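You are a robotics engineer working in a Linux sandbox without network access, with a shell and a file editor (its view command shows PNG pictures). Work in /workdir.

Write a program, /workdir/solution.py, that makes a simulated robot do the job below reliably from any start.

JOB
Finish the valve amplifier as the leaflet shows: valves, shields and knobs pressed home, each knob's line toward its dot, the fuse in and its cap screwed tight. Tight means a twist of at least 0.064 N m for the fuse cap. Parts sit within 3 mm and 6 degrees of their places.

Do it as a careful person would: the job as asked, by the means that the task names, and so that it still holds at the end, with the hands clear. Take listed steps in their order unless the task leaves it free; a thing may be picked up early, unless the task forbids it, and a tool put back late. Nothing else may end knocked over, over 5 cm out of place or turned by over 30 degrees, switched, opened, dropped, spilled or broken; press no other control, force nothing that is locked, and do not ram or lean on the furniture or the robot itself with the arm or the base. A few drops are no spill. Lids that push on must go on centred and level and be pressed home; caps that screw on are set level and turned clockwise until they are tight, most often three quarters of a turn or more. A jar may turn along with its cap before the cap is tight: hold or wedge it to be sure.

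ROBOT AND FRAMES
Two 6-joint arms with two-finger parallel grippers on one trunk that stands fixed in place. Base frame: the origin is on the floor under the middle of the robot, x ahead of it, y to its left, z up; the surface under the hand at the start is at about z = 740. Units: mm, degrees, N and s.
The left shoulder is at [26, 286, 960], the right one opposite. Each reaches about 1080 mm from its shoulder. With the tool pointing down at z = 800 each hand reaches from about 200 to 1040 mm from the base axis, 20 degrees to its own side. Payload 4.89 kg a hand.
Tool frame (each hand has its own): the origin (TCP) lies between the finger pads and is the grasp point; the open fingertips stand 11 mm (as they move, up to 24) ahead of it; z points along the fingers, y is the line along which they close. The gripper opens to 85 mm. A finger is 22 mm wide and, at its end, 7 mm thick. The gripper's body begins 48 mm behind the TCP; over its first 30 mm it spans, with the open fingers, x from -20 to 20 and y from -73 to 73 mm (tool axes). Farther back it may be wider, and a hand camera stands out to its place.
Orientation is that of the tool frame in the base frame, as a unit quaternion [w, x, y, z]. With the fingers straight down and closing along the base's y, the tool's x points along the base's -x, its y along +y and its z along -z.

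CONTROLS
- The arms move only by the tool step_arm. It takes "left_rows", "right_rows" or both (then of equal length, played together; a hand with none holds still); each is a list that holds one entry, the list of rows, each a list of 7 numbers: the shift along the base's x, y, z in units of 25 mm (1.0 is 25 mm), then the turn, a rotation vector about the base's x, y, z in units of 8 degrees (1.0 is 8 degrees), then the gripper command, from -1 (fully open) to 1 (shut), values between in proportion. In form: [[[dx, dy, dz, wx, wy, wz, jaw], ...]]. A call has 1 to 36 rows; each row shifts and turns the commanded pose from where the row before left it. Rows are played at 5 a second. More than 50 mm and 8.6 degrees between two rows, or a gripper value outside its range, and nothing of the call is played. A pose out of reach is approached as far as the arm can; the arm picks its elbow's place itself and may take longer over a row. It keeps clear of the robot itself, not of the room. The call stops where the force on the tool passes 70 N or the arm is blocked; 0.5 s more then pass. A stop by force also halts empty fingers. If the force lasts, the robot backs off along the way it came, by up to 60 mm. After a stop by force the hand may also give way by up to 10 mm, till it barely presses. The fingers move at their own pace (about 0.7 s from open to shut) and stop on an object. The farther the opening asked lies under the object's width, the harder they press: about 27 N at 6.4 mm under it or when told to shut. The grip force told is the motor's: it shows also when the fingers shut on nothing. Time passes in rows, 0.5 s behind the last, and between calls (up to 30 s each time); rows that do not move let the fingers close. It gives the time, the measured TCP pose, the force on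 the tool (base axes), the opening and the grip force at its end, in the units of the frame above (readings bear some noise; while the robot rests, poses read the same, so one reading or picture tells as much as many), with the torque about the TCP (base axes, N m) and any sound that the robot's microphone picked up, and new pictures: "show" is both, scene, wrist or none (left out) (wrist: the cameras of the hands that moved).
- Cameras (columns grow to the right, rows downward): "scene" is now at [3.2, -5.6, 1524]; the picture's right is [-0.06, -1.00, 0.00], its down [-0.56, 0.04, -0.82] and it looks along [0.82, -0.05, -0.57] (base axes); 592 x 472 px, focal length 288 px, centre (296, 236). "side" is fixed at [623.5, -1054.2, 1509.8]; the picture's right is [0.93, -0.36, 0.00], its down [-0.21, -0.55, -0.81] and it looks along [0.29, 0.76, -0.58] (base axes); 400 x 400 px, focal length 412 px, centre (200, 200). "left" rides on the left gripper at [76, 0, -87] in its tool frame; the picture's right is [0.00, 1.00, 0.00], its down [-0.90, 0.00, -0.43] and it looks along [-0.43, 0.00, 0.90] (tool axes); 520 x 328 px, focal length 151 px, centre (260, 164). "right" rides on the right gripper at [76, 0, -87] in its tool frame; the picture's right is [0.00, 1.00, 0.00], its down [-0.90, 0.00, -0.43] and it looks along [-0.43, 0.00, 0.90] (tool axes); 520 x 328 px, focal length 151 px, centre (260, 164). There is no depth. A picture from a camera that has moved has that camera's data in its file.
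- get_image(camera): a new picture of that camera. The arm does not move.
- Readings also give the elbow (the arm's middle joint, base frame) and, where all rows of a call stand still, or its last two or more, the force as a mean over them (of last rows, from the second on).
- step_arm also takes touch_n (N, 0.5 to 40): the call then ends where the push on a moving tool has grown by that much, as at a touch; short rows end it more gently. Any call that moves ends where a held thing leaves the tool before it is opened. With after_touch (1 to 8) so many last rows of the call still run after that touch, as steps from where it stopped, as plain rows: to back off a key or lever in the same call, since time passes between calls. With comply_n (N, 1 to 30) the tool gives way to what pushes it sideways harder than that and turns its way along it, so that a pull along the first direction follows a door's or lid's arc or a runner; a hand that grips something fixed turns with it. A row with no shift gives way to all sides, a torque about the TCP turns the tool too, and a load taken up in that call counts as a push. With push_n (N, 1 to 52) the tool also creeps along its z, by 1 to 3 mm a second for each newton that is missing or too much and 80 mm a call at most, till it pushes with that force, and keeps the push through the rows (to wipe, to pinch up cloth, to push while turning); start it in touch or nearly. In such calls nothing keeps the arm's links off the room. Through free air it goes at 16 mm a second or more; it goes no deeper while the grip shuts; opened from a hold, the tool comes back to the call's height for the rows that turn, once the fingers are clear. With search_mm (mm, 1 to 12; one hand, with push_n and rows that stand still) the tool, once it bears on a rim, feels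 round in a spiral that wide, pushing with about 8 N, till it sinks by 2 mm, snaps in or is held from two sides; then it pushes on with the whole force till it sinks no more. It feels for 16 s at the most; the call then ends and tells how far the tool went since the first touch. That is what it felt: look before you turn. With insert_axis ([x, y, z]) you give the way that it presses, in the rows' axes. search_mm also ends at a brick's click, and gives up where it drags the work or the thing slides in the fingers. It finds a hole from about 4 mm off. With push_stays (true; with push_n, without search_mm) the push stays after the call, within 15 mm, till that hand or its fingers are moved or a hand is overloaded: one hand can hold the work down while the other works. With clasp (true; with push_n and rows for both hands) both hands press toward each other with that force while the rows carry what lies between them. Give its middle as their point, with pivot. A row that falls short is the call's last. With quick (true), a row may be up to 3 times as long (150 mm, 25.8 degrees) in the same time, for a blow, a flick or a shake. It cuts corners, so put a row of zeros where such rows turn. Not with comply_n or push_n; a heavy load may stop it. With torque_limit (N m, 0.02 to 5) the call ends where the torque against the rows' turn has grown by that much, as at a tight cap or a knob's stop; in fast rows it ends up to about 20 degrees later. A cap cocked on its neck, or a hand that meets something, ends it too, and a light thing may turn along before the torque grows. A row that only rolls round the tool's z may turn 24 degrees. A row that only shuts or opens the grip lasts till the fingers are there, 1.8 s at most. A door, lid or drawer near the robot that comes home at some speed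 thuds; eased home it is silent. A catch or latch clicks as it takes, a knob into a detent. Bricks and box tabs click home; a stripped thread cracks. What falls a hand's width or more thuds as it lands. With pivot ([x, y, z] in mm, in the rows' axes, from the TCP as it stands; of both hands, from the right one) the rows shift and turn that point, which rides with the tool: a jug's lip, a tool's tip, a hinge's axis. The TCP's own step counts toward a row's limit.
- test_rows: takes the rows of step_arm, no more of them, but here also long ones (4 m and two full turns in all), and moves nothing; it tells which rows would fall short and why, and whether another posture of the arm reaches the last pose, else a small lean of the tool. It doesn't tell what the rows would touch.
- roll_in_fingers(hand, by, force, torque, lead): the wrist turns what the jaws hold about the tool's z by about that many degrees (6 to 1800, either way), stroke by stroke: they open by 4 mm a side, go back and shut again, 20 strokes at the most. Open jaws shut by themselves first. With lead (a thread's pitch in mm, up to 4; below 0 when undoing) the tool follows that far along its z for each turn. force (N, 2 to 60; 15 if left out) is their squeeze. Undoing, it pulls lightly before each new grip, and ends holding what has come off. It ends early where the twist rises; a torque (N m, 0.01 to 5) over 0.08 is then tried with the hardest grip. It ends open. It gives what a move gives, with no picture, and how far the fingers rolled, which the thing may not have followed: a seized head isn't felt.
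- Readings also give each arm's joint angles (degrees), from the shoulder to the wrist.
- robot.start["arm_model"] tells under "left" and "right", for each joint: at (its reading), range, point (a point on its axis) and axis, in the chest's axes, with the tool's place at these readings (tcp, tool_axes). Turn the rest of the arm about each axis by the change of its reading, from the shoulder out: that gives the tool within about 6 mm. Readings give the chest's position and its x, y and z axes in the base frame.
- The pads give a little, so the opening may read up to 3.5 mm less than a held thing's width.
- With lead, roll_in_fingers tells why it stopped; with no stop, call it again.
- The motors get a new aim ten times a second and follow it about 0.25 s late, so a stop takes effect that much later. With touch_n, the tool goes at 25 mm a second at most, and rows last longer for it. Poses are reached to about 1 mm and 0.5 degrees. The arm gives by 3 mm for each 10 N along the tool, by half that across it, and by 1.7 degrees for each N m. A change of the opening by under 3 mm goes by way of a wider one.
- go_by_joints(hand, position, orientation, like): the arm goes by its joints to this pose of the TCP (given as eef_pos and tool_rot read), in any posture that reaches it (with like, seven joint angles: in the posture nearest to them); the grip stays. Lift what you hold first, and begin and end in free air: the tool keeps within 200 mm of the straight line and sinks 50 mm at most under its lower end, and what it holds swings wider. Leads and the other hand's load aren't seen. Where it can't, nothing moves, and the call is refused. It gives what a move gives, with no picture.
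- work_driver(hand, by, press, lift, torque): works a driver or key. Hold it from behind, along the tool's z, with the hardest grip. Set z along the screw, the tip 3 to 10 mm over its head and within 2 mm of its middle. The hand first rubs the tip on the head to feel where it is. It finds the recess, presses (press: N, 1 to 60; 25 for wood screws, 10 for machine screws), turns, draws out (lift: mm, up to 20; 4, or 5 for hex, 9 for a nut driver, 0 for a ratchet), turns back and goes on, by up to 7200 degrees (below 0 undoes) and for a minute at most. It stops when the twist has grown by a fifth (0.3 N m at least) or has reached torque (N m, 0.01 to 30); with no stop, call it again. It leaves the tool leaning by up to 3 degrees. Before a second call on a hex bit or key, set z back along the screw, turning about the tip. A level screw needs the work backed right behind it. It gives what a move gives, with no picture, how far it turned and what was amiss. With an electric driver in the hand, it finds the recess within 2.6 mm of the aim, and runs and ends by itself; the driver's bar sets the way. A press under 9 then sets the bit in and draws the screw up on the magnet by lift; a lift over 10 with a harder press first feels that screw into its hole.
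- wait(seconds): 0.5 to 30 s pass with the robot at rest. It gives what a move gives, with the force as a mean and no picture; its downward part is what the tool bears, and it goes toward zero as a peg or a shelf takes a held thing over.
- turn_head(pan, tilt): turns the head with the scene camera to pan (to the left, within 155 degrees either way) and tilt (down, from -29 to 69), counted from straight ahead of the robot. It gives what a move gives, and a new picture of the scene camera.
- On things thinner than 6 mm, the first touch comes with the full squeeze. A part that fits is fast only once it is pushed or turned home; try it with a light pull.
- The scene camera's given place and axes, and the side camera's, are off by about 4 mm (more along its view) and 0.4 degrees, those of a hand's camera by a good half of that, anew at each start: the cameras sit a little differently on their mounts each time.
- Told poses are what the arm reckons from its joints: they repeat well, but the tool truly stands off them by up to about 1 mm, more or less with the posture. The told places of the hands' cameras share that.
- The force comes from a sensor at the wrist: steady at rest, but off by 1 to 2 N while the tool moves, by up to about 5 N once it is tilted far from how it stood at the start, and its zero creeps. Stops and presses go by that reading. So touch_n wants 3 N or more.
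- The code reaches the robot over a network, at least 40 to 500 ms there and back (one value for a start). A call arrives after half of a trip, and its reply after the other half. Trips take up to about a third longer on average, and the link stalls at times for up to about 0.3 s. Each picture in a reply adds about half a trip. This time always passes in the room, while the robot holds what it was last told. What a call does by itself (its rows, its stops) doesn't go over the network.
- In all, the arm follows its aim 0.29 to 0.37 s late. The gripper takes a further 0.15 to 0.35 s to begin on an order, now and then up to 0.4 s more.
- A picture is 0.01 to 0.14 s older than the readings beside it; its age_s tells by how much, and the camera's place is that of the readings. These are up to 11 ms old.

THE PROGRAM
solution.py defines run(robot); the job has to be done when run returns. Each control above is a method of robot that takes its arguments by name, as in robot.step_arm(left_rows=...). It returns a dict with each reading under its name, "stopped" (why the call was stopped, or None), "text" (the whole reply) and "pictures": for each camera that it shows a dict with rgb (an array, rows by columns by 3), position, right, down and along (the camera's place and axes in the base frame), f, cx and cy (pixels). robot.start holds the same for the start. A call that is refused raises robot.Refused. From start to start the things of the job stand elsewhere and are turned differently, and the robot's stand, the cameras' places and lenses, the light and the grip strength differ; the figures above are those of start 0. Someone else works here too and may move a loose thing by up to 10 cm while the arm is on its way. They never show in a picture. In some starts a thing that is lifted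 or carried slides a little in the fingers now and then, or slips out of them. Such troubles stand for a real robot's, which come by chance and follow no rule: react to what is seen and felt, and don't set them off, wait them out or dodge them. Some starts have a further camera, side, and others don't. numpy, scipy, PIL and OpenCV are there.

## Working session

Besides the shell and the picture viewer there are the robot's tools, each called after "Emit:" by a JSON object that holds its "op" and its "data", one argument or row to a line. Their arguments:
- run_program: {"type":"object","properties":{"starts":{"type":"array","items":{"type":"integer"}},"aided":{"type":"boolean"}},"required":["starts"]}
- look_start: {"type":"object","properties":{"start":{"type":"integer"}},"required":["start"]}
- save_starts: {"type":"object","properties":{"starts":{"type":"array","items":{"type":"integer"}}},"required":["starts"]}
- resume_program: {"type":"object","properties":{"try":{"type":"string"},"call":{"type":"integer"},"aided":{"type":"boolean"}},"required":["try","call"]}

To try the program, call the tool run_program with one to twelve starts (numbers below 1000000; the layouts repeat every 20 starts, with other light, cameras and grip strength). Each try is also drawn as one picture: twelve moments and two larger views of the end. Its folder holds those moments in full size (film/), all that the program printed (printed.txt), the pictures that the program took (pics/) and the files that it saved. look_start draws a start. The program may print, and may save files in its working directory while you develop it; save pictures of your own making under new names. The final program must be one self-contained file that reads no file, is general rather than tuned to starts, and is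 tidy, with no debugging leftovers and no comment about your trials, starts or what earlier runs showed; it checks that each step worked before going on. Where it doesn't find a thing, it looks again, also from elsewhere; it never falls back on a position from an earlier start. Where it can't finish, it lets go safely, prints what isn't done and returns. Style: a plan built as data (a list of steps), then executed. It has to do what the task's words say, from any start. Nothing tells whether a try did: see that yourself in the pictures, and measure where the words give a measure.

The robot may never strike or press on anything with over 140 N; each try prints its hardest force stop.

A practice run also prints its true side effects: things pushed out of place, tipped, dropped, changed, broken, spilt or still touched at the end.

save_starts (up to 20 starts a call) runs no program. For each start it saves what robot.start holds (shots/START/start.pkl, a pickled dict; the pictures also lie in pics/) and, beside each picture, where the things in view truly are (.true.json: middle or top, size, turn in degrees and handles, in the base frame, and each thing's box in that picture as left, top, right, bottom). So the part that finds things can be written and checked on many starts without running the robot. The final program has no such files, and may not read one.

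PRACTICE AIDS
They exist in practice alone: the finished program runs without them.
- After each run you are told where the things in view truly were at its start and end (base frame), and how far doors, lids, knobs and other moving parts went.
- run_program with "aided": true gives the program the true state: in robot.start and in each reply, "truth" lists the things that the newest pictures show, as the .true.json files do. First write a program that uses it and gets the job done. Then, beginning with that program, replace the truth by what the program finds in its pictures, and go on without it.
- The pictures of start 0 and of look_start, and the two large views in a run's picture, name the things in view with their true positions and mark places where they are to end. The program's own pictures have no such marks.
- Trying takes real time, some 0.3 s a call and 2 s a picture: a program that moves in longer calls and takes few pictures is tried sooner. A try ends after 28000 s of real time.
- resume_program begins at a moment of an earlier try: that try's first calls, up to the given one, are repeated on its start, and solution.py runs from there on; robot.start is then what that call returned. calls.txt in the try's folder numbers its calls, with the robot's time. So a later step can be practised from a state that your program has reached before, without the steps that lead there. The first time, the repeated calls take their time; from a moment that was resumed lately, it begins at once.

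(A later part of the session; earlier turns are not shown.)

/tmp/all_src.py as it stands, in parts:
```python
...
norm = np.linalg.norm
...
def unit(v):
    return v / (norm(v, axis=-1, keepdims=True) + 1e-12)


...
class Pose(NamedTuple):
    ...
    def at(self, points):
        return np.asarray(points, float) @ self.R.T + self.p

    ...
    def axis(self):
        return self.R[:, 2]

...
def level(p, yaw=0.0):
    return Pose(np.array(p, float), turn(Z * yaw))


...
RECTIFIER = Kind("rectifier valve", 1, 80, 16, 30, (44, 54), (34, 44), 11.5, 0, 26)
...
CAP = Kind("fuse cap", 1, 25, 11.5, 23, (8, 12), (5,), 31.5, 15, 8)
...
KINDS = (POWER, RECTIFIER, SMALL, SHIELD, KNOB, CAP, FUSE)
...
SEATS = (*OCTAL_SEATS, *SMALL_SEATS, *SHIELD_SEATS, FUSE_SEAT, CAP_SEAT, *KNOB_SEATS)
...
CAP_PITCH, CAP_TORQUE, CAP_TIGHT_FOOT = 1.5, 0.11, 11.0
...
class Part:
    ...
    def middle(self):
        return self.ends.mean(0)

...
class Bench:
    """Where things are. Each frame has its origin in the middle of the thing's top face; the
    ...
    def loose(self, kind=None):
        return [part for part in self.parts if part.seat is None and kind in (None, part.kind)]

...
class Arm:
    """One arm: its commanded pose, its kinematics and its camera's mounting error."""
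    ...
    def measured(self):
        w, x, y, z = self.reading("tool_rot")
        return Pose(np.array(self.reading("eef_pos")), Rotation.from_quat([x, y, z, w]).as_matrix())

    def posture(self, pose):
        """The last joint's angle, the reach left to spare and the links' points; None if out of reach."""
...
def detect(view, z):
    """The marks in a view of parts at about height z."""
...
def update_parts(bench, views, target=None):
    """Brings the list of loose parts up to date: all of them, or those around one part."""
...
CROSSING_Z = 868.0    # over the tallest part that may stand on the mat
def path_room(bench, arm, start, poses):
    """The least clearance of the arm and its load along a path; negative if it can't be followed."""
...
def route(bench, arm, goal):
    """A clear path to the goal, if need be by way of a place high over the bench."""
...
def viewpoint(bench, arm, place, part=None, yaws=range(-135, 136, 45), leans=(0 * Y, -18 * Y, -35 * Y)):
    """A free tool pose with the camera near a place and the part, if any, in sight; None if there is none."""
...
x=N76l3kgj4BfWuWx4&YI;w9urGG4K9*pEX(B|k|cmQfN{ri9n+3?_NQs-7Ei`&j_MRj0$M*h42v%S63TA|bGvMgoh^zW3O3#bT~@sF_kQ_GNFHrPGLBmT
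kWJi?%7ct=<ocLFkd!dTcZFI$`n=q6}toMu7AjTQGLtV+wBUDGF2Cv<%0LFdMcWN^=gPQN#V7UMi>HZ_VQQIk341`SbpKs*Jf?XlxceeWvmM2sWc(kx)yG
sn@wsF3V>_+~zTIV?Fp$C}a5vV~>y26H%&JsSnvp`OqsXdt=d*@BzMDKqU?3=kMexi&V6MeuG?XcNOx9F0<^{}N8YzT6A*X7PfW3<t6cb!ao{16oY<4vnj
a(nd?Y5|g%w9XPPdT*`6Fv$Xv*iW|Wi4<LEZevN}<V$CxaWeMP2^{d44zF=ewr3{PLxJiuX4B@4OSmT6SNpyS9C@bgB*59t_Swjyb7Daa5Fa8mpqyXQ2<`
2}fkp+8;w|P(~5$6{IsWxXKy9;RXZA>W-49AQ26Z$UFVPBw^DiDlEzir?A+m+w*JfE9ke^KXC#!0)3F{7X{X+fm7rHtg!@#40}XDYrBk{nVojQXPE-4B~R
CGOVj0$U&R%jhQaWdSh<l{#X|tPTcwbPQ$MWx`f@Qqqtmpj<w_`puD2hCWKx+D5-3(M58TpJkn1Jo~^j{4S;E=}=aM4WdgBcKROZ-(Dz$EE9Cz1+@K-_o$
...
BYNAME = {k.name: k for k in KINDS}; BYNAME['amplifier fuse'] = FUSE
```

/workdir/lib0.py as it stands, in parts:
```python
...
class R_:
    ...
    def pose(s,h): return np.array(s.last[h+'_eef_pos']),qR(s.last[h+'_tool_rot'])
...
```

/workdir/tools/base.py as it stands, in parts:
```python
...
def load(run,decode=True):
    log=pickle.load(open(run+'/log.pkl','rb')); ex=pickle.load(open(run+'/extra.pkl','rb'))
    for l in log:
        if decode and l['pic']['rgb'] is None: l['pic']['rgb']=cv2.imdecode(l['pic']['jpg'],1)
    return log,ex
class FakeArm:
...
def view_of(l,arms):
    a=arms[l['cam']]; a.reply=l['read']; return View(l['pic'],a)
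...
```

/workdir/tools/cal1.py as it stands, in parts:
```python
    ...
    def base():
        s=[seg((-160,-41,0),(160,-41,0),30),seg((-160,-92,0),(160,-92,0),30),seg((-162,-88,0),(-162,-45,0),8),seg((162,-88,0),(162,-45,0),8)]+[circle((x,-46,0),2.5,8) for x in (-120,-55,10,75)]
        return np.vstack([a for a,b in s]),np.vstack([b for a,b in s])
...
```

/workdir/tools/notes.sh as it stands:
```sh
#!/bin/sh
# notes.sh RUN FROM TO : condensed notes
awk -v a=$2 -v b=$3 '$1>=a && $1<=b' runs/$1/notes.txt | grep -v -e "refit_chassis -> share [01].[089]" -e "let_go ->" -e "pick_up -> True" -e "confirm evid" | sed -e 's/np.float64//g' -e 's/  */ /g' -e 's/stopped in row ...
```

Emit:
{"op": "run_program", "data": {
  "starts": [100,102,104,105,107,108,109,110,112,114,118,119],
  "aided": true
}}

```text
start 100: the program ran to its end; ended at 854 s after 279 calls; force stops 0; side effects: none; picture: runs/017_start100/film.png
truly, at the start (base frame, mm): power valve middle [676.0, 282.0, 799.0], turned 83.0 degrees; power valve middle [906.0, -11.0, 799.0], turned 127.0 degrees; rectifier valve middle [906.0, 101.0, 789.0], turned -60.0 degrees; small valve middle [735.0, 225.0, 788.0], turned -90.0 degrees; small valve middle [800.0, 225.0, 788.0], turned -90.0 degrees; small valve middle [865.0, 225.0, 788.0], turned -90.0 degrees; valve shield middle [921.0, -102.0, 781.0], turned -124.0 degrees; valve shield middle [900.0, -227.0, 781.0], turned 43.0 degrees; valve shield middle [932.0, -379.0, 781.0], turned -180.0 degrees; fuse cap middle [923.0, -469.0, 761.0], turned -142.0 degrees; control knob middle [784.0, -310.0, 758.0], turned -102.0 degrees; control knob middle [776.0, -408.0, 758.0], turned 26.0 degrees; control knob middle [735.0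, -536.0, 749.0], turned -103.0 degrees; control knob middle [659.0, -440.0, 758.0], turned 16.0 degrees; valve rack middle [785.0, 195.0, 757.0], turned -90.0 degrees; amplifier chassis middle [760.0, -70.0, 800.0], turned -90.0 degrees
truly, at the end (base frame, mm): power valve middle [818.0, -8.0, 844.0], turned 8.0 degrees; power valve middle [818.0, -70.0, 844.0], turned 158.0 degrees; rectifier valve middle [818.0, -132.0, 834.0], turned -135.0 degrees; small valve middle [752.0, -75.0, 823.0], turned -120.0 degrees; small valve middle [752.0, -15.0, 823.0], turned -120.0 degrees; small valve middle [752.0, 45.0, 823.0], turned -90.0 degrees; valve shield middle [752.0, -75.0, 829.0], turned -141.0 degrees; valve shield middle [752.0, 45.0, 829.0], turned 43.0 degrees; valve shield middle [752.0, -15.0, 829.0], turned -135.0 degrees; fuse cap middle [752.0, -155.0, 817.0], turned -123.0 degrees; control knob middle [696.0, 50.0, 806.0], turned -90.0 degrees; control knob middle [696.0, -145.0, 806.0], turned -89.0 degrees; control knob middle [696.0, -15.0, 806.0], turned -90.0 degrees; control knob middle [696.0, -80.0, 806.0], turned -90.0 degrees
The amplifier is finished.
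t 854 calls 279 pics 108 real 1420

start 102: the program ran to its end; ended at 960 s after 316 calls; force stops 0; side effects: none; picture: runs/017_start102/film.png
truly, at the start (base frame, mm): power valve middle [832.0, 444.0, 799.0], turned 46.0 degrees; power valve middle [929.0, 142.0, 799.0], turned 176.0 degrees; rectifier valve middle [606.0, 109.0, 780.0], turned -109.0 degrees; small valve middle [735.0, 375.0, 788.0], turned -90.0 degrees; small valve middle [800.0, 375.0, 788.0], turned -90.0 degrees; small valve middle [865.0, 375.0, 788.0], turned -90.0 degrees; valve shield middle [830.0, -311.0, 781.0], turned 165.0 degrees; valve shield middle [607.0, -363.0, 772.0], turned 139.0 degrees; valve shield middle [760.0, -118.0, 781.0], turned -35.0 degrees; fuse cap middle [735.0, -242.0, 761.0], turned -95.0 degrees; control knob middle [909.0, -202.0, 758.0], turned 49.0 degrees; control knob middle [586.0, -36.0, 749.0], turned 73.0 degrees; control knob middle [916.0, -311.0, 758.0], turned 147.0 degrees; control knob middle [935.0, -154.0, 758.0], turned -104.0 degrees; amplifier chassis middle [760.0, 80.0, 800.0], turned -90.0 degrees; valve rack middle [785.0, 345.0, 757.0], turned -90.0 degrees
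truly, at the end (base frame, mm): power valve middle [817.0, 141.0, 844.0], turned -44.0 degrees; power valve middle [817.0, 78.0, 844.0], turned 146.0 degrees; rectifier valve middle [817.0, 17.0, 834.0], turned -170.0 degrees; small valve middle [751.0, 134.0, 823.0], turned -135.0 degrees; valve shield middle [751.0, 74.0, 829.0], turned -150.0 degrees; valve shield middle [751.0, 134.0, 829.0], turned -161.0 degrees; valve shield middle [751.0, 194.0, 829.0], turned 54.0 degrees; fuse cap middle [750.0, -6.0, 817.0], turned -92.0 degrees; control knob middle [694.0, 4.0, 806.0], turned -88.0 degrees; control knob middle [695.0, 69.0, 806.0], turned -89.0 degrees; control knob middle [696.0, 199.0, 806.0], turned -91.0 degrees; control knob middle [695.0, 134.0, 806.0], turned -90.0 degrees
The amplifier is finished.
t 960 calls 316 pics 117 real 1637

start 104: the program ran to its end; ended at 1076 s after 362 calls; force stops 0; side effects: none; picture: runs/017_start104/film.png
truly, at the start (base frame, mm): power valve middle [770.0, 209.0, 798.0], turned 101.0 degrees; power valve middle [891.0, 44.0, 799.0], turned -9.0 degrees; rectifier valve middle [568.0, 268.0, 755.0], turned 84.0 degrees; small valve middle [735.0, 325.0, 788.0], turned -90.0 degrees; small valve middle [800.0, 325.0, 788.0], turned -90.0 degrees; small valve middle [865.0, 325.0, 788.0], turned -90.0 degrees; valve shield middle [916.0, 119.0, 781.0], turned 148.0 degrees; valve shield middle [945.0, -211.0, 781.0], turned -21.0 degrees; valve shield middle [571.0, -222.0, 754.0], turned -89.0 degrees; fuse cap middle [790.0, -349.0, 761.0], turned 10.0 degrees; control knob middle [699.0, -333.0, 758.0], turned -84.0 degrees; control knob middle [916.0, -264.0, 758.0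], turned 62.0 degrees; control knob middle [822.0, -234.0, 758.0], turned 87.0 degrees; control knob middle [658.0, -400.0, 755.0], turned -170.0 degrees; valve rack middle [785.0, 295.0, 757.0], turned -90.0 degrees; amplifier chassis middle [760.0, 30.0, 800.0], turned -90.0 degrees
truly, at the end (base frame, mm): amplifier fuse middle [751.0, -55.0, 809.0], turned -104.0 degrees; power valve middle [818.0, 30.0, 844.0], turned 130.0 degrees; power valve middle [818.0, 92.0, 844.0], turned -54.0 degrees; rectifier valve middle [818.0, -32.0, 834.0], turned -146.0 degrees; small valve middle [752.0, 25.0, 823.0], turned -120.0 degrees; valve shield middle [752.0, 145.0, 829.0], turned 177.0 degrees; valve shield middle [752.0, 85.0, 829.0], turned 25.0 degrees; valve shield middle [752.0, 25.0, 829.0], turned 0.0 degrees; fuse cap middle [752.0, -55.0, 817.0], turned 13.0 degrees; control knob middle [696.0, 150.0, 806.0], turned -91.0 degrees; control knob middle [696.0, 85.0, 806.0], turned -90.0 degrees; control knob middle [696.0, 20.0, 806.0], turned -92.0 degrees; control knob middle [696.0, -45.0, 806.0], turned -91.0 degrees
The amplifier is finished.
t 1076 calls 362 pics 149 real 1760

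start 105: the program ran to its end; ended at 957 s after 288 calls; force stops 0; side effects: none; picture: runs/017_start105/film.png
truly, at the start (base frame, mm): power valve middle [601.0, 456.0, 799.0], turned 131.0 degrees; power valve middle [791.0, 85.0, 799.0], turned 33.0 degrees; rectifier valve middle [766.0, 432.0, 789.0], turned 9.0 degrees; small valve middle [635.0, 375.0, 788.0], turned -90.0 degrees; small valve middle [700.0, 375.0, 788.0], turned -90.0 degrees; small valve middle [765.0, 375.0, 788.0], turned -90.0 degrees; valve shield middle [831.0, 16.0, 781.0], turned 147.0 degrees; valve shield middle [570.0, -237.0, 781.0], turned -69.0 degrees; valve shield middle [760.0, -169.0, 781.0], turned 73.0 degrees; fuse cap middle [834.0, -300.0, 761.0], turned -81.0 degrees; control knob middle [693.0, -141.0, 758.0], turned 65.0 degrees; control knob middle [841.0, -232.0, 758.0], turned -44.0 degrees; control knob middle [552.0, -120.0, 758.0], turned -5.0 degrees; control knob middle [715.0, -272.0, 758.0], turned 92.0 degrees; valve rack middle [685.0, 345.0, 757.0], turned -90.0 degrees; amplifier chassis middle [660.0, 80.0, 800.0], turned -90.0 degrees
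truly, at the end (base frame, mm): power valve middle [718.0, 142.0, 844.0], turned 49.0 degrees; power valve middle [718.0, 80.0, 844.0], turned -12.0 degrees; rectifier valve middle [718.0, 18.0, 834.0], turned -109.0 degrees; valve shield middle [652.0, 195.0, 829.0], turned -167.0 degrees; valve shield middle [652.0, 135.0, 829.0], turned -26.0 degrees; valve shield middle [652.0, 75.0, 829.0], turned 103.0 degrees; fuse cap middle [652.0, -5.0, 817.0], turned -77.0 degrees; control knob middle [596.0, 5.0, 806.0], turned -89.0 degrees; control knob middle [596.0, 200.0, 806.0], turned -90.0 degrees; control knob middle [596.0, 135.0, 806.0], turned -89.0 degrees; control knob middle [596.0, 70.0, 806.0], turned -91.0 degrees
The amplifier is finished.
t 957 calls 288 pics 110 real 1604

start 107: the program ran to its end; ended at 866 s after 300 calls; force stops 0; side effects: none; picture: runs/017_start107/film.png
truly, at the start (base frame, mm): power valve middle [896.0, 434.0, 799.0], turned 172.0 degrees; power valve middle [707.0, 459.0, 799.0], turned -114.0 degrees; rectifier valve middle [919.0, 322.0, 789.0], turned -108.0 degrees; small valve middle [735.0, 375.0, 788.0], turned -90.0 degrees; small valve middle [800.0, 375.0, 788.0], turned -90.0 degrees; small valve middle [865.0, 375.0, 788.0], turned -90.0 degrees; valve shield middle [917.0, -128.0, 781.0], turned 74.0 degrees; valve shield middle [630.0, -236.0, 781.0], turned -102.0 degrees; valve shield middle [877.0, -309.0, 781.0], turned 97.0 degrees; fuse cap middle [780.0, -120.0, 761.0], turned 125.0 degrees; control knob middle [687.0, -192.0, 758.0], turned 60.0 degrees; control knob middle [818.0, -346.0, 749.0], turned 45.0 degrees; control knob middle [923.0, -226.0, 758.0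], turned -51.0 degrees; control knob middle [816.0, -229.0, 758.0], turned 51.0 degrees; valve rack middle [785.0, 345.0, 757.0], turned -90.0 degrees; amplifier chassis middle [760.0, 80.0, 800.0], turned -90.0 degrees
truly, at the end (base frame, mm): power valve middle [818.0, 80.0, 844.0], turned 97.0 degrees; power valve middle [818.0, 142.0, 844.0], turned 156.0 degrees; rectifier valve middle [818.0, 18.0, 834.0], turned 178.0 degrees; small valve middle [752.0, 75.0, 823.0], turned -120.0 degrees; valve shield middle [752.0, 75.0, 829.0], turned 105.0 degrees; valve shield middle [752.0, 195.0, 829.0], turned -56.0 degrees; valve shield middle [752.0, 135.0, 829.0], turned 145.0 degrees; fuse cap middle [752.0, -5.0, 817.0], turned 53.0 degrees; control knob middle [696.0, 135.0, 806.0], turned -90.0 degrees; control knob middle [696.0, 5.0, 806.0], turned -91.0 degrees; control knob middle [696.0, 200.0, 806.0], turned -89.0 degrees; control knob middle [696.0, 70.0, 806.0], turned -90.0 degrees
The amplifier is finished.
t 866 calls 300 pics 111 real 1580

start 108: the program ran to its end; ended at 836 s after 282 calls; force stops 0; side effects: none; picture: runs/017_start108/film.png
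truly, at the start (base frame, mm): power valve middle [829.0, 230.0, 799.0], turned 163.0 degrees; power valve middle [666.0, 287.0, 799.0], turned -90.0 degrees; rectifier valve middle [492.0, 81.0, 780.0], turned -69.0 degrees; small valve middle [635.0, 225.0, 788.0], turned -90.0 degrees; small valve middle [700.0, 225.0, 788.0], turned -90.0 degrees; small valve middle [765.0, 225.0, 788.0], turned -90.0 degrees; valve shield middle [535.0, -236.0, 781.0], turned 177.0 degrees; valve shield middle [799.0, -79.0, 781.0], turned -115.0 degrees; valve shield middle [692.0, -468.0, 781.0], turned 40.0 degrees; fuse cap middle [814.0, -450.0, 761.0], turned 146.0 degrees; control knob middle [459.0, -136.0, 749.0], turned 177.0 degrees; control knob middle [574.0, -379.0, 758.0], turned 35.0 degrees; control knob middle [630.0, -433.0, 758.0], turned 31.0 degrees; control knob middle [851.0, -403.0, 758.0], turned -102.0 degrees; valve rack middle [685.0, 195.0, 757.0], turned -90.0 degrees; amplifier chassis middle [660.0, -70.0, 800.0], turned -90.0 degrees
truly, at the end (base frame, mm): power valve middle [718.0, -8.0, 844.0], turned 89.0 degrees; power valve middle [718.0, -69.0, 844.0], turned -149.0 degrees; rectifier valve middle [718.0, -132.0, 834.0], turned -39.0 degrees; valve shield middle [652.0, -15.0, 829.0], turned -152.0 degrees; valve shield middle [652.0, -75.0, 829.0], turned -119.0 degrees; valve shield middle [652.0, 45.0, 829.0], turned 53.0 degrees; fuse cap middle [652.0, -155.0, 817.0], turned 135.0 degrees; control knob middle [596.0, -15.0, 806.0], turned -90.0 degrees; control knob middle [596.0, -145.0, 806.0], turned -89.0 degrees; control knob middle [596.0, -80.0, 806.0], turned -90.0 degrees; control knob middle [596.0, 50.0, 806.0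], turned -90.0 degrees
The amplifier is finished.
t 836 calls 282 pics 107 real 1437

start 109: the program ran to its end; ended at 1025 s after 338 calls; force stops 0; side effects: none; picture: runs/017_start109/film.png
truly, at the start (base frame, mm): power valve middle [608.0, 169.0, 790.0], turned -32.0 degrees; power valve middle [690.0, 418.0, 799.0], turned -169.0 degrees; rectifier valve middle [924.0, 280.0, 789.0], turned 30.0 degrees; small valve middle [735.0, 375.0, 788.0], turned -90.0 degrees; small valve middle [800.0, 375.0, 788.0], turned -90.0 degrees; small valve middle [865.0, 375.0, 788.0], turned -90.0 degrees; valve shield middle [843.0, -228.0, 781.0], turned -115.0 degrees; valve shield middle [755.0, -357.0, 754.0], turned 2.0 degrees; valve shield middle [862.0, -393.0, 772.0], turned 142.0 degrees; fuse cap middle [637.0, -211.0, 761.0], turned -2.0 degrees; control knob middle [773.0, -240.0, 758.0], turned -54.0 degrees; control knob middle [817.0, -127.0, 758.0], turned -141.0 degrees; control knob middle [899.0, 134.0, 758.0], turned 59.0 degrees; control knob middle [812.0, -291.0, 758.0], turned 51.0 degrees
truly, at the end (base frame, mm): power valve middle [818.0, 80.0, 844.0], turned -77.0 degrees; power valve middle [818.0, 142.0, 844.0], turned 116.0 degrees; rectifier valve middle [818.0, 18.0, 834.0], turned -45.0 degrees; small valve middle [752.0, 75.0, 823.0], turned -135.0 degrees; small valve middle [752.0, 195.0, 823.0], turned -90.0 degrees; small valve middle [752.0, 135.0, 823.0], turned -120.0 degrees; valve shield middle [752.0, 195.0, 829.0], turned -99.0 degrees; valve shield middle [752.0, 75.0, 829.0], turned -70.0 degrees; valve shield middle [752.0, 135.0, 829.0], turned -148.0 degrees; fuse cap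 middle [752.0, -5.0, 817.0], turned 0.0 degrees; control knob middle [696.0, 200.0, 806.0], turned -91.0 degrees; control knob middle [696.0, 70.0, 806.0], turned -89.0 degrees; control knob middle [696.0, 5.0, 806.0], turned -90.0 degrees; control knob middle [696.0, 135.0, 806.0], turned -91.0 degrees
Couldn't fit the bass knob: the control knob slipped out of the fingers.
The amplifier is finished.
t 1025 calls 338 pics 143 real 1668

start 110: the program ran to its end; ended at 965 s after 314 calls; force stops 0; side effects: none; picture: runs/017_start110/film.png
truly, at the start (base frame, mm): power valve middle [677.0, 297.0, 799.0], turned 26.0 degrees; power valve middle [548.0, 309.0, 799.0], turned -44.0 degrees; rectifier valve middle [495.0, 177.0, 789.0], turned -52.0 degrees; small valve middle [585.0, 225.0, 788.0], turned -90.0 degrees; small valve middle [650.0, 225.0, 788.0], turned -90.0 degrees; small valve middle [715.0, 225.0, 788.0], turned -90.0 degrees; valve shield middle [777.0, -108.0, 781.0], turned -135.0 degrees; valve shield middle [864.0, -458.0, 772.0], turned -133.0 degrees; valve shield middle [737.0, -514.0, 772.0], turned -48.0 degrees; fuse cap middle [523.0, -375.0, 761.0], turned -90.0 degrees; control knob middle [690.0, -289.0, 758.0], turned -69.0 degrees; control knob middle [795.0, -384.0, 758.0], turned -23.0 degrees; control knob middle [679.0, -446.0, 758.0], turned -41.0 degrees; control knob middle [603.0, -305.0, 758.0], turned 19.0 degrees; valve rack middle [635.0, 195.0, 757.0], turned -90.0 degrees; amplifier chassis middle [610.0, -70.0, 800.0], turned -90.0 degrees
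truly, at the end (base frame, mm): amplifier fuse middle [603.0, -155.0, 809.0], turned -90.0 degrees; power valve middle [668.0, -70.0, 844.0], turned -34.0 degrees; power valve middle [669.0, -10.0, 845.0], turned -113.0 degrees; rectifier valve middle [668.0, -132.0, 834.0], turned -111.0 degrees; valve shield middle [602.0, -75.0, 829.0], turned -135.0 degrees; valve shield middle [602.0, -15.0, 829.0], turned -76.0 degrees; valve shield middle [602.0, 45.0, 829.0], turned -42.0 degrees; fuse cap middle [602.0, -155.0, 817.0], turned -72.0 degrees; control knob middle [546.0, -145.0, 806.0], turned -91.0 degrees; control knob middle [546.0, -15.0, 806.0], turned -89.0 degrees; control knob middle [546.0, 50.0, 806.0], turned -91.0 degrees; control knob middle [546.0, -80.0, 806.0], turned -89.0 degrees
Couldn't fit the shield V1: the valve shield slipped out of the fingers.
The amplifier is finished.
t 965 calls 314 pics 140 real 1573

start 112: the program ran to its end; ended at 853 s after 308 calls; force stops 0; side effects: none; picture: runs/017_start112/film.png
truly, at the start (base frame, mm): power valve middle [730.0, 331.0, 799.0], turned -117.0 degrees; power valve middle [647.0, 333.0, 799.0], turned -86.0 degrees; rectifier valve middle [803.0, 343.0, 789.0], turned 75.0 degrees; small valve middle [735.0, 275.0, 788.0], turned -90.0 degrees; small valve middle [800.0, 275.0, 788.0], turned -90.0 degrees; small valve middle [865.0, 275.0, 788.0], turned -90.0 degrees; valve shield middle [950.0, -271.0, 781.0], turned 57.0 degrees; valve shield middle [730.0, -412.0, 781.0], turned 103.0 degrees; valve shield middle [705.0, -362.0, 781.0], turned 34.0 degrees; fuse cap middle [634.0, -180.0, 761.0], turned 73.0 degrees; control knob middle [562.0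, -101.0, 749.0], turned -53.0 degrees; control knob middle [807.0, -507.0, 749.0], turned -69.0 degrees; control knob middle [733.0, -498.0, 749.0], turned 125.0 degrees; control knob middle [892.0, -28.0, 758.0], turned -85.0 degrees; amplifier chassis middle [760.0, -20.0, 800.0], turned -90.0 degrees; amplifier project board middle [790.0, -20.0, 744.0], turned -90.0 degrees
truly, at the end (base frame, mm): power valve middle [818.0, -20.0, 844.0], turned -132.0 degrees; power valve middle [818.0, 42.0, 844.0], turned -160.0 degrees; rectifier valve middle [818.0, -82.0, 834.0], turned -14.0 degrees; small valve middle [752.0, 95.0, 823.0], turned -90.0 degrees; small valve middle [752.0, 34.0, 823.0], turned -120.0 degrees; valve shield middle [752.0, -25.0, 829.0], turned 94.0 degrees; valve shield middle [752.0, 35.0, 829.0], turned 161.0 degrees; valve shield middle [752.0, 95.0, 829.0], turned 76.0 degrees; fuse cap middle [752.0, -105.0, 817.0], turned 60.0 degrees; control knob middle [696.0, 35.0, 806.0], turned -89.0 degrees; control knob middle [696.0, -30.0, 806.0], turned -89.0 degrees; control knob middle [696.0, -95.0, 806.0], turned -92.0 degrees; control knob middle [696.0, 100.0, 806.0], turned -89.0 degrees
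The amplifier is finished.
t 853 calls 308 pics 121 real 1464

start 114: the program ran to its end; ended at 844 s after 300 calls; force stops 0; side effects: none; picture: runs/017_start114/film.png
truly, at the start (base frame, mm): power valve middle [743.0, 416.0, 799.0], turned 117.0 degrees; power valve middle [873.0, 45.0, 799.0], turned -32.0 degrees; rectifier valve middle [605.0, 362.0, 789.0], turned -156.0 degrees; small valve middle [685.0, 325.0, 788.0], turned -90.0 degrees; small valve middle [750.0, 325.0, 788.0], turned -90.0 degrees; small valve middle [815.0, 325.0, 788.0], turned -90.0 degrees; valve shield middle [853.0, -347.0, 781.0], turned -16.0 degrees; valve shield middle [577.0, -201.0, 781.0], turned 31.0 degrees; valve shield middle [653.0, -309.0, 781.0], turned -174.0 degrees; fuse cap middle [806.0, -403.0, 752.0], turned 88.0 degrees; control knob middle [862.0, -280.0, 758.0], turned 86.0 degrees; control knob middle [829.0, -204.0, 758.0], turned -125.0 degrees; control knob middle [755.0, -446.0, 749.0], turned -3.0 degrees; control knob middle [759.0, -306.0, 758.0], turned -136.0 degrees; valve rack middle [735.0, 295.0, 757.0], turned -90.0 degrees; amplifier chassis middle [710.0, 30.0, 800.0], turned -90.0 degrees
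truly, at the end (base frame, mm): power valve middle [768.0, 92.0, 844.0], turned 27.0 degrees; power valve middle [768.0, 30.0, 844.0], turned -77.0 degrees; rectifier valve middle [769.0, -32.0, 834.0], turned 115.0 degrees; small valve middle [702.0, 145.0, 823.0], turned -89.0 degrees; valve shield middle [702.0, 145.0, 829.0], turned -15.0 degrees; valve shield middle [702.0, 25.0, 829.0], turned 61.0 degrees; valve shield middle [702.0, 85.0, 829.0], turned -128.0 degrees; fuse cap middle [702.0, -55.0, 817.0], turned 106.0 degrees; control knob middle [646.0, -45.0, 806.0], turned -92.0 degrees; control knob middle [646.0, 85.0, 806.0], turned -90.0 degrees; control knob middle [646.0, 20.0, 806.0], turned -91.0 degrees; control knob middle [646.0, 150.0, 806.0], turned -91.0 degrees
The amplifier is finished.
t 844 calls 300 pics 115 real 1490

start 118: the program ran to its end; ended at 1461 s after 454 calls; force stops 0; side effects: none; picture: runs/017_start118/film.png
truly, at the start (base frame, mm): power valve middle [748.0, 116.0, 764.0], turned -4.0 degrees; power valve middle [820.0, 341.0, 761.0], turned 140.0 degrees; rectifier valve middle [881.0, 223.0, 755.0], turned 89.0 degrees; small valve middle [585.0, 275.0, 788.0], turned -90.0 degrees; small valve middle [650.0, 275.0, 788.0], turned -90.0 degrees; small valve middle [715.0, 275.0, 788.0], turned -90.0 degrees; valve shield middle [476.0, -230.0, 781.0], turned 35.0 degrees; valve shield middle [654.0, -227.0, 781.0], turned -178.0 degrees; valve shield middle [748.0, -344.0, 781.0], turned 45.0 degrees; fuse cap middle [559.0, -326.0, 761.0], turned -148.0 degrees; control knob middle [541.0, -405.0, 758.0], turned -127.0 degrees; control knob middle [545.0, -249.0, 758.0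], turned -130.0 degrees; control knob middle [788.0, -428.0, 755.0], turned -17.0 degrees; control knob middle [624.0, -461.0, 749.0], turned -57.0 degrees; valve rack middle [635.0, 245.0, 757.0], turned -90.0 degrees; amplifier chassis middle [610.0, -20.0, 800.0], turned -90.0 degrees
truly, at the end (base frame, mm): amplifier fuse middle [602.0, -105.0, 809.0], turned -105.0 degrees; power valve middle [668.0, -20.0, 844.0], turned 104.0 degrees; power valve middle [668.0, 42.0, 844.0], turned -33.0 degrees; rectifier valve middle [668.0, -82.0, 834.0], turned 100.0 degrees; small valve middle [602.0, -25.0, 823.0], turned -120.0 degrees; valve shield middle [602.0, 35.0, 829.0], turned 81.0 degrees; valve shield middle [602.0, -25.0, 829.0], turned 151.0 degrees; valve shield middle [602.0, 95.0, 829.0], turned 44.0 degrees; fuse cap middle [602.0, -105.0, 817.0], turned -146.0 degrees; control knob middle [546.0, 100.0, 806.0], turned -91.0 degrees; control knob middle [546.0, 35.0, 806.0], turned -91.0 degrees; control knob middle [546.0, -95.0, 806.0], turned -92.0 degrees; control knob middle [546.0, -30.0, 806.0], turned -89.0 degrees
Couldn't find the parts: no clear way for the left arm.
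The amplifier is finished.
t 1461 calls 454 pics 226 real 2038

start 119: the program ran to its end; ended at 1197 s after 388 calls; force stops 0; side effects: none; picture: runs/017_start119/film.png
truly, at the start (base frame, mm): power valve middle [840.0, 217.0, 799.0], turned -177.0 degrees; power valve middle [639.0, 450.0, 764.0], turned 3.0 degrees; rectifier valve middle [877.0, 281.0, 789.0], turned -105.0 degrees; small valve middle [685.0, 374.0, 788.0], turned -90.0 degrees; small valve middle [750.0, 374.0, 788.0], turned -89.0 degrees; small valve middle [815.0, 375.0, 788.0], turned -89.0 degrees; valve shield middle [616.0, -255.0, 781.0], turned -53.0 degrees; valve shield middle [954.0, -230.0, 754.0], turned 92.0 degrees; valve shield middle [778.0, -259.0, 781.0], turned -66.0 degrees; fuse cap middle [652.0, -146.0, 761.0], turned -107.0 degrees; control knob middle [524.0, 143.0, 749.0], turned -134.0 degrees; control knob middle [852.0, -122.0, 758.0], turned -97.0 degrees; control knob middle [934.0, -165.0, 752.0], turned -102.0 degrees; control knob middle [840.0, -356.0, 749.0], turned 87.0 degrees; amplifier chassis middle [710.0, 80.0, 800.0], turned -90.0 degrees; valve rack middle [735.0, 344.0, 757.0], turned -89.0 degrees
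truly, at the end (base frame, mm): power valve middle [769.0, 142.0, 844.0], turned 110.0 degrees; power valve middle [768.0, 80.0, 844.0], turned -170.0 degrees; rectifier valve middle [768.0, 18.0, 834.0], turned 180.0 degrees; small valve middle [702.0, 75.0, 823.0], turned -119.0 degrees; valve shield middle [702.0, 195.0, 829.0], turned -12.0 degrees; valve shield middle [702.0, 75.0, 829.0], turned 151.0 degrees; valve shield middle [702.0, 135.0, 829.0], turned -22.0 degrees; fuse cap middle [702.0, -5.0, 817.0], turned -133.0 degrees; control knob middle [646.0, 200.0, 806.0], turned -90.0 degrees; control knob middle [646.0, 135.0, 806.0], turned -90.0 degrees; control knob middle [646.0, 5.0, 806.0], turned -90.0 degrees; control knob middle [646.0, 70.0, 806.0], turned -90.0 degrees
The amplifier is finished.
t 1197 calls 388 pics 153 real 1907
```

```bash
cd /workdir; cat > tools/final.py <<'E'
"""final.py RUN... : last true pose of each part against its seat (aided dev runs)"""
exec(open('/workdir/tools/base.py').read())
for run in sys.argv[1:]:
    log,ex=load(run,False); ch=[t for l in log for t in l['truth'] or [] if t['name']=='amplifier chassis'][-1]
    C=level((*ch['centre'][:2],794),ch['yaw']); out=[]
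    for s in SEATS:
        want=C.at((s.x,s.y,(CAP_TIGHT_FOOT if s.kind is CAP else s.kind.home)+s.kind.length/2))
        c=[t for l in log for t in l['truth'] or [] if BYNAME.get(t['name']) is s.kind and norm(want-t['centre'])<12]
        if not c: out.append(s.name+' unseen'); continue
        d=np.array(c[-1]['centre'])-want
        if norm(d)>1.5 or c[-1]['tilt']>0: out.append('%s %s t%s'%(s.name,d.round(1),c[-1]['tilt']))
    print(run[5:],ch['centre'],ch['yaw'],'; '.join(out))
E
python3 tools/final.py runs/017_* runs/016_*; tools/notes.sh 017_start110 30 62 260
```

```text
017_start100 [760.0, -70.0, 800.0] -90.0 
017_start102 [759.0, 79.0, 800.0] -90.0 right power valve [ 0. -1.  0.] t1; valve V2 [ 0.   0.  -0.8] t1
017_start104 [760.0, 30.0, 800.0] -90.0 
017_start105 [660.0, 80.0, 800.0] -90.0 left power valve [0. 0. 0.] t1; right power valve [0. 0. 0.] t1
017_start107 [760.0, 80.0, 800.0] -90.0 left power valve [0. 0. 0.] t1
017_start108 [660.0, -70.0, 800.0] -90.0 right power valve [0. 1. 0.] t1
017_start109 [760.0, 80.0, 800.0] -90.0 right power valve [0. 0. 0.] t1
017_start110 [610.0, -70.0, 800.0] -90.0 left power valve [ 1. -2.  1.] t3
017_start112 [760.0, -20.0, 800.0] -90.0 valve V2 [ 0.  -1.  -0.8] t1
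017_start114 [710.0, 30.0, 800.0] -90.0 left power valve [0. 0. 0.] t1; rectifier [1. 0. 0.] t1; valve V1 [ 0.   0.  -0.8] t1
017_start118 [610.0, -20.0, 800.0] -90.0 left power valve [0. 0. 0.] t1
017_start119 [710.0, 80.0, 800.0] -90.0 valve V2 [ 0.   0.  -0.8] t1
016_start81 [660.0, 80.0, 800.0] -90.0 right power valve [ 1. -1.  1.] t2
016_start83 [710.0, -70.0, 800.0] -90.0 valve V2 [ 0.  -1.  -0.8] t1
016_start84 [760.0, 30.0, 800.0] -90.0 right power valve unseen; rectifier unseen; valve V1 unseen; valve V2 unseen; valve V3 unseen; shield V1 unseen; shield V2 unseen; shield V3 unseen; fuse unseen; fuse cap unseen; gain knob unseen; bass knob unseen; treble knob unseen; level knob unseen
016_start86 [740.0, 120.0, 800.0] 90.0 
016_start89 [760.0, 80.0, 800.0] -90.0 right power valve [1. 0. 0.] t1; fuse cap [0.  0.  3.5] t0; gain knob unseen; bass knob unseen; treble knob unseen; level knob unseen
016_start91 [610.0, -20.0, 800.0] -90.0 
016_start93 [710.0, 30.0, 800.0] -90.0 
016_start95 [660.0, 80.0, 800.0] -90.0 right power valve [0. 0. 0.] t1; valve V2 [ 0.   0.  -0.8] t1
016_start96 [710.0, -20.0, 800.0] -90.0 left power valve [1. 0. 0.] t1
016_start97 [710.0, 80.0, 800.0] -90.0 
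016_start98 [610.0, -20.0, 800.0] -90.0 
016_start99 [710.0, 80.0, 800.0] -90.0 
30 99 inspect -> power valve True trust 0.9 err [-0.6 -0.3 -1.6] tilt 0/0
30 99 pick_up left power valve [547.4 308.7 797.4] tilt 0.0 pitch 0.0 cost 3.3 left power valve
31 101 close_on err [-0.8 -0.1 -1.6] tilt 0/0 open 44
35 111 close_on -> True 30.0
40 137 step_arm ['the left tool went since the first touch: [1.5, -3.8, -8.5]', 'heard: snap', 'stopped in row 5 (left hand): it sank and bears again, or is held from two sides; the commanded pose is now the measured one']
40 137 press -> True foot [-59.6 59.3 -1.8]
44 146 inspect -> power valve True trust 0.8 err [-0.7 0.2 -1.6] tilt 0/0
44 146 pick_up left power valve [676.3 297.2 797.4] tilt 0.0 pitch 0.0 cost 3.6 right power valve
45 149 close_on err [-1. 0. -1.6] tilt 0/0 open 44
49 159 close_on -> True 30.0
54 175 step_arm ['the left tool went since the first touch: [0.4, 0.4, -10.3]', 'heard: snap', 'stopped in row 5 (left hand): it sank and bears again, or is held from two sides; the commanded pose is now the measured one']
54 175 press -> True foot [ 0. 59.1 -1.3]
58 184 inspect -> rectifier valve True trust 0.8 err [-0.8 -0.1 -1.6] tilt 0/0
58 184 pick_up left rectifier valve [494.2 176.9 787.4] tilt 0.0 pitch 0.0 cost 4.1 rectifier
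59 187 close_on err [-0.6 -0.2 -1.6] tilt 0/0 open 44
```

```bash
cd /workdir && tools/notes.sh 017_start118 0 130 260 | head -50
```

```text
9 29 calibrate -> left [ 1.8 1.8 -5.1 -0.1 0.1 0.2] [610.1 -20.2 791.3] -90.3
15 49 calibrate -> right [ 1.8 -0.3 -1.2 0.1 0.2 -0.1] [610.7 -20.6 792.5] -90.0
32 107 inspect -> control knob True trust 0.6 err [ 1.1 -1.3 -0.3] tilt 34/34
34 112 inspect RAISED Trouble('no clear way for the left arm')
34 112 survey RAISED Trouble('no clear way for the left arm')
34 112 free_hands
61 201 inspect -> power valve True trust 0.6 err [ 0.2 -0.1 -2.8] tilt 97/99
66 221 inspect -> rectifier valve True trust 0.6 err [ 0.3 0. -1.5] tilt 91/91
71 236 inspect -> power valve True trust 0.5 err [ 0.2 1.4 -1.4] tilt 91/91
74 247 inspect -> valve shield True trust 0.3 err [ 0.5 -0.9 -2. ] tilt 0/0
74 247 survey -> 15 [('power valve', [820.0, 341.0, 758.0], 97, (0.65)), ('rectifier valve', [881.0, 223.0, 754.0], 91, (0.63)), ('power valve', [748.0, 117.0, 763.0], 91, (0.46)), ('valve shield', [477.0, -231.0, 779.0], 0, (0.34))] [819.2 -23.1 737.9]
92 303 inspect -> power valve True trust 0.6 err [ 0.2 -0.3 -3.7] tilt 97/99
97 319 inspect -> control knob True trust 0.6 err [ 1.4 -1.2 -1. ] tilt 32/34
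103 338 inspect -> power valve True trust 0.4 err [-0.8 0.9 -2.3] tilt 91/91
108 357 inspect -> rectifier valve True trust 0.6 err [ 0.4 0.3 -2.2] tilt 91/91
108 357 survey -> 15 [('control knob', [789.0, -429.0, 754.0], 32, (0.62)), ('power valve', [820.0, 341.0, 757.0], 97, (0.61)), ('rectifier valve', [881.0, 223.0, 753.0], 91, (0.58)), ('power valve', [747.0, 117.0, 762.0], 91, (0.44)), ('valve shield', [476.0,
113 387 inspect -> power valve True trust 0.6 err [-0.2 -0. -3.7] tilt 98/99
113 387 pick_up left power valve [819.8 341. 757.3] tilt 97.6 pitch 60.0 cost 10.9 [421.1 170.1 737.4]
114 396 close_on err [-0.2 -0.2 -3.7] tilt 98/99 open 44
118 406 close_on -> True 29.6
121 418 step_arm ["TOUCH row 12
125 428 inspect -> power valve True trust 0.7 err [ 0.5 0.6 -2.6] tilt 0/0
125 428 pick_up left power valve [418.5 173.6 787.4] tilt 0.0 pitch 0.0 cost 3.9 left power valve
126 431 close_on err [ 0.7 0.7 -2.6] tilt 0/0 open 44
130 442 close_on -> True 29.9
```

```bash
cd /workdir && cat > tools/presses.py <<'E'
import pickle,sys,re,collections,numpy as np
S=collections.defaultdict(list)
for run in sys.argv[1:]:
    e=pickle.load(open(run+'/extra.pkl','rb')); kind={}; k=None
    for l in open(run+'/notes.txt'):
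        m=re.match(r'(\d+) \d+ pick_up (left|right) (.*?) \[.*pitch ([\d.]+)',l)
        if m: k=(m[3],float(m[4]))
        m=re.match(r'(\d+) \d+ press -> (\w+) foot \[(.*)\]',l)
        if m: kind[int(m[1])]=k,m[2],np.array(m[3].split(),float)
    C={c[0]:c for c in e['calls']}
    for n,(k,snap,foot) in kind.items():
        c=C[n]; t=c[4]['time']-C[n-1][4]['time']; m=re.search(r'first touch: \[(.*?)\]',' '.join(c[5]))
        d=np.array(m[1].split(','),float) if m else np.full(3,np.nan)
        S[k[0]].append((np.hypot(*d[:2]),d[2],t,snap=='True',foot[2],c[3].get('search_mm',0),run[5:],n,k[1]))
for k,v in S.items():
    a=np.array([x[:6] for x in v],float)
    print(k,len(v),'lateral',np.nanpercentile(a[:,0],(50,75,90,100)).round(1),'dz',np.nanpercentile(a[:,1],(0,50,100)).round(1),'time',np.percentile(a[:,2],(0,50,90,100)).round(1),'snap',a[:,3].mean().round(2),'foot',np.percentile(a[:,4],(0,10,50,90,100)).round(1),'retries',(a[:,5]>4).sum())
    print('    ',[(x[6],x[7],round(x[0],1),round(x[1],1),round(x[2]),x[8]) for x in v if x[0]>2.5])
E
python3 tools/presses.py runs/016_* runs/017_* | sed 's/np.float64//g' | cut -c1-900
```

```text
power valve 47 lateral [0.7 0.9 1.2 4.9] dz [-32.8  -7.3  -6.4] time [ 3.7  4.4  5.8 16.2] snap 1.0 foot [-25.7  -4.4   0.    1.2  13.9] retries 0
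     [('016_start81', 89, (4.9), (-6.8), 14, 0.0), ('017_start110', 40, (4.1), (-8.5), 16, 0.0)]
rectifier valve 23 lateral [0.5 0.8 1.  2.3] dz [-21.3  -7.5  -4.3] time [ 3.7  4.2 14.6 17.8] snap 0.91 foot [-15.2  -3.6  -0.4   0.8   1.5] retries 0
     []
small valve 69 lateral [0.3 0.4 0.5 0.8] dz [-8.5 -5.2 -4.7] time [4.  4.6 7.3 8.6] snap 1.0 foot [-1.1 -0.6  0.2  0.9  3.3] retries 0
     []
valve shield 69 lateral [0.6 1.6 2.  2.6] dz [-30.7 -13.6  -0.7] time [ 5.2  6.3  8.  11.9] snap 1.0 foot [-14.4 -12.9   2.2   3.7   4.5] retries 0
     [('016_start83', 248, (2.6), (-13.6), 8, 0.0)]
fuse 23 lateral [1.7 2.  2.6 2.7] dz [-22.2  -0.1   0.1] time [ 6.8  8.7 10.  19.1] snap 0.0 foot [-3.1 -2.2 -0.8  0.1  0.8] retries 0
     [('016_start97', 192, (2.6), (-3.1), 19, 0.0), ('017_start110', 204, (2.7), (-0.4), 8, 0.0), ('017_start112', 190, (2.6), (-0.3), 7, 0.0)]
fuse cap 23 lateral [0.2 0.6 1.2 2.8] dz [-4.  -0.2  0.1] time [ 5.8  7.   9.  18.6] snap 0.0 foot [13.1 14.  14.4 15.4 16.3] retries 0
     [('016_start95', 246, (2.8), (-4.0), 9, 0.0)]
control knob 88 lateral [0.6 1.1 1.7 3. ] dz [-13.8  -9.6  -0.7] time [2.5 3.6 5.5 7.3] snap 1.0 foot [-1.2  0.9  2.3  3.2  3.7] retries 0
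     [('016_start81', 254, (3.0), (-13.5), 6, 0.0), ('016_start97', 271, (2.6), (-12.5), 6, 0.0), ('017_start102', 295, (3.0), (-11.3), 5, 0.0), ('017_start108', 261, (2.9), (-13.0), 5, 0.0), ('017_start108', 277, (2.9), (-12.8), 6, 0.0), ('017_start119', 323, (2.8), (-11.5), 5, 0.0)]
```

```bash
cd /workdir && cat > /tmp/r118.py <<'E'
exec(open('/workdir/tools/base.py').read())
log,ex=load('runs/017_start118'); ls=[l for l in log if l['call'] in(33,34)]; st=ls[-1]['state']
SEATN={s.name:s for s in SEATS}
b=Bench(**{k:Pose(*v) for k,v in st['bench'].items()}); b.parts=[Part(KINDS[k],Pose(*p),SEATN.get(s),trust=t) for k,p,s,h,t in st['parts']]
class R: start=pickle.load(open('shots/0/start.pkl','rb'))
arm=Arm(R,'left'); arm.reply=ls[-1]['read']; arm.pose=arm.measured(); print(arm.pose.p,arm.pose.axis.round(2),arm.pose.yaw,arm.posture(arm.pose)[:2],path_room(b,arm,arm.pose,[arm.pose]), 'leaflet',b.leaflet.p)
for part in b.loose():
    if part.upright or part.middle[1]<0: continue
    print(part.kind.name,part.middle.round())
    along = unit(part.pose.axis * (1, 1, 0)) * (130 - part.kind.length / 2)
    for z,o in [(part.summit+135,o) for o in(-along,0*X,along)]+[(CROSSING_Z+117,o*Y) for o in(-55,55)]:
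        g=viewpoint(b,arm,np.r_[part.middle[:2],z]+o,part)
        if g is None: print('  none'); continue
        t=time.time()
        try: r=len(route(b,arm,g))
        except Trouble as e: r=e
        print('  ',g.p.round(),g.axis.round(2),round(g.yaw),np.round(arm.posture(g)[:2]),round(path_room(b,arm,g,[g])),r,round(time.time()-t,1))
E
python3 /tmp/r118.py
```

```text
[934.1 252.2 897. ] [ 0.  0. -1.] -134.82199223654544 (np.float64(47.371137908863844), np.float64(8.8008040483993)) 20.4822940826416 leaflet [817.07532015 -21.22209778 739.99776342]
rectifier valve [881. 223. 753.]
   [791. 302. 818.] [ 0.  0. -1.] -90 [ 89. 173.] 17 9 0.0
   [905. 277. 818.] [ 0.  0. -1.] -135 [46. 56.] 27 2 0.0
   [917. 303. 818.] [ 0.  0. -1.] -45 [134.  48.] 45 16 0.7
   [935. 252. 898.] [ 0.  0. -1.] -135 [47.  8.] 20 1 0.0
   [935. 332. 898.] [ 0.  0. -1.] -135 [42. 19.] 72 2 0.0
power valve [748. 116. 762.]
   [794. 196. 827.] [ 0.  0. -1.] 180 [  7. 144.] 41 23 0.6
   [794. 116. 827.] [ 0.  0. -1.] 180 [ 13. 117.] 41 23 0.6
   [795.  36. 827.] [ 0.  0. -1.] 180 [18. 83.] 41 23 0.7
   [824.  61. 898.] [ 0.  0. -1.] 180 [16. 54.] 46 22 0.6
   [824. 171. 898.] [ 0.  0. -1.] 180 [ 8. 93.] 46 21 0.5
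power valve [821. 341. 758.]
   [847. 278. 828.] [ 0.  0. -1.] 180 [  1. 112.] 23 13 0.5
   [897. 341. 828.] [ 0.  0. -1.] 180 [-4. 71.] 59 9 0.0
   [924. 349. 828.] [ 0.  0. -1.] 135 [-49.  44.] 70 15 0.5
   [897. 286. 898.] [ 0.  0. -1.] 180 [ 0. 51.] 23 9 0.3
   [897. 396. 898.] [ 0.  0. -1.] 180 [-8. 61.] 99 6 0.0
```

```bash
cd /workdir && python3 - <<'E'
s=open('/tmp/r118.py').read()
s=s.replace("for part in b.loose():","""arms={n:FakeArm(n,m) for n,m in st['mounts'].items()}; vs=[view_of(l,arms) for l in ls]
for v in vs: v.marks=detect(v,753)
tg=[p for p in b.loose(RECTIFIER)][0]; update_parts(b,vs,tg); print([(p.kind.name,p.middle.round().tolist(),round(p.tilt),round(p.trust,2)) for p in b.loose() if norm(p.middle-tg.middle)<200]); arm.opening=ls[-1]['read']['left_opening']
for part in [tg]:""")
exec(s)
E
```

```text
[934.1 252.2 897. ] [ 0.  0. -1.] -134.82199223654544 (np.float64(47.371137908863844), np.float64(8.8008040483993)) 20.4822940826416 leaflet [817.07532015 -21.22209778 739.99776342]
[('small valve', [715.0, 274.0, 787.0], 0, np.float64(0.74)), ('power valve', [748.0, 116.0, 762.0], 91, np.float64(0.64)), ('rectifier valve', [881.0, 223.0, 753.0], 91, np.float64(0.6)), ('power valve', [821.0, 341.0, 758.0], 98, np.float64(0.57))]
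rectifier valve [881. 223. 753.]
   [869. 279. 839.] [ 0.31  0.   -0.95] -134 [ 46. 164.] 30 6 0.6
   [904. 277. 818.] [ 0.  0. -1.] -135 [46. 57.] 27 2 0.0
   [917. 275. 848.] [ 0.  0. -1.] -45 [136.  39.] 16 no clear way for the left arm 12.4
   [934. 252. 898.] [ 0.  0. -1.] -135 [47.  8.] 20 1 0.0
   [934. 332. 898.] [ 0.  0. -1.] -135 [42. 20.] 73 2 0.0
```

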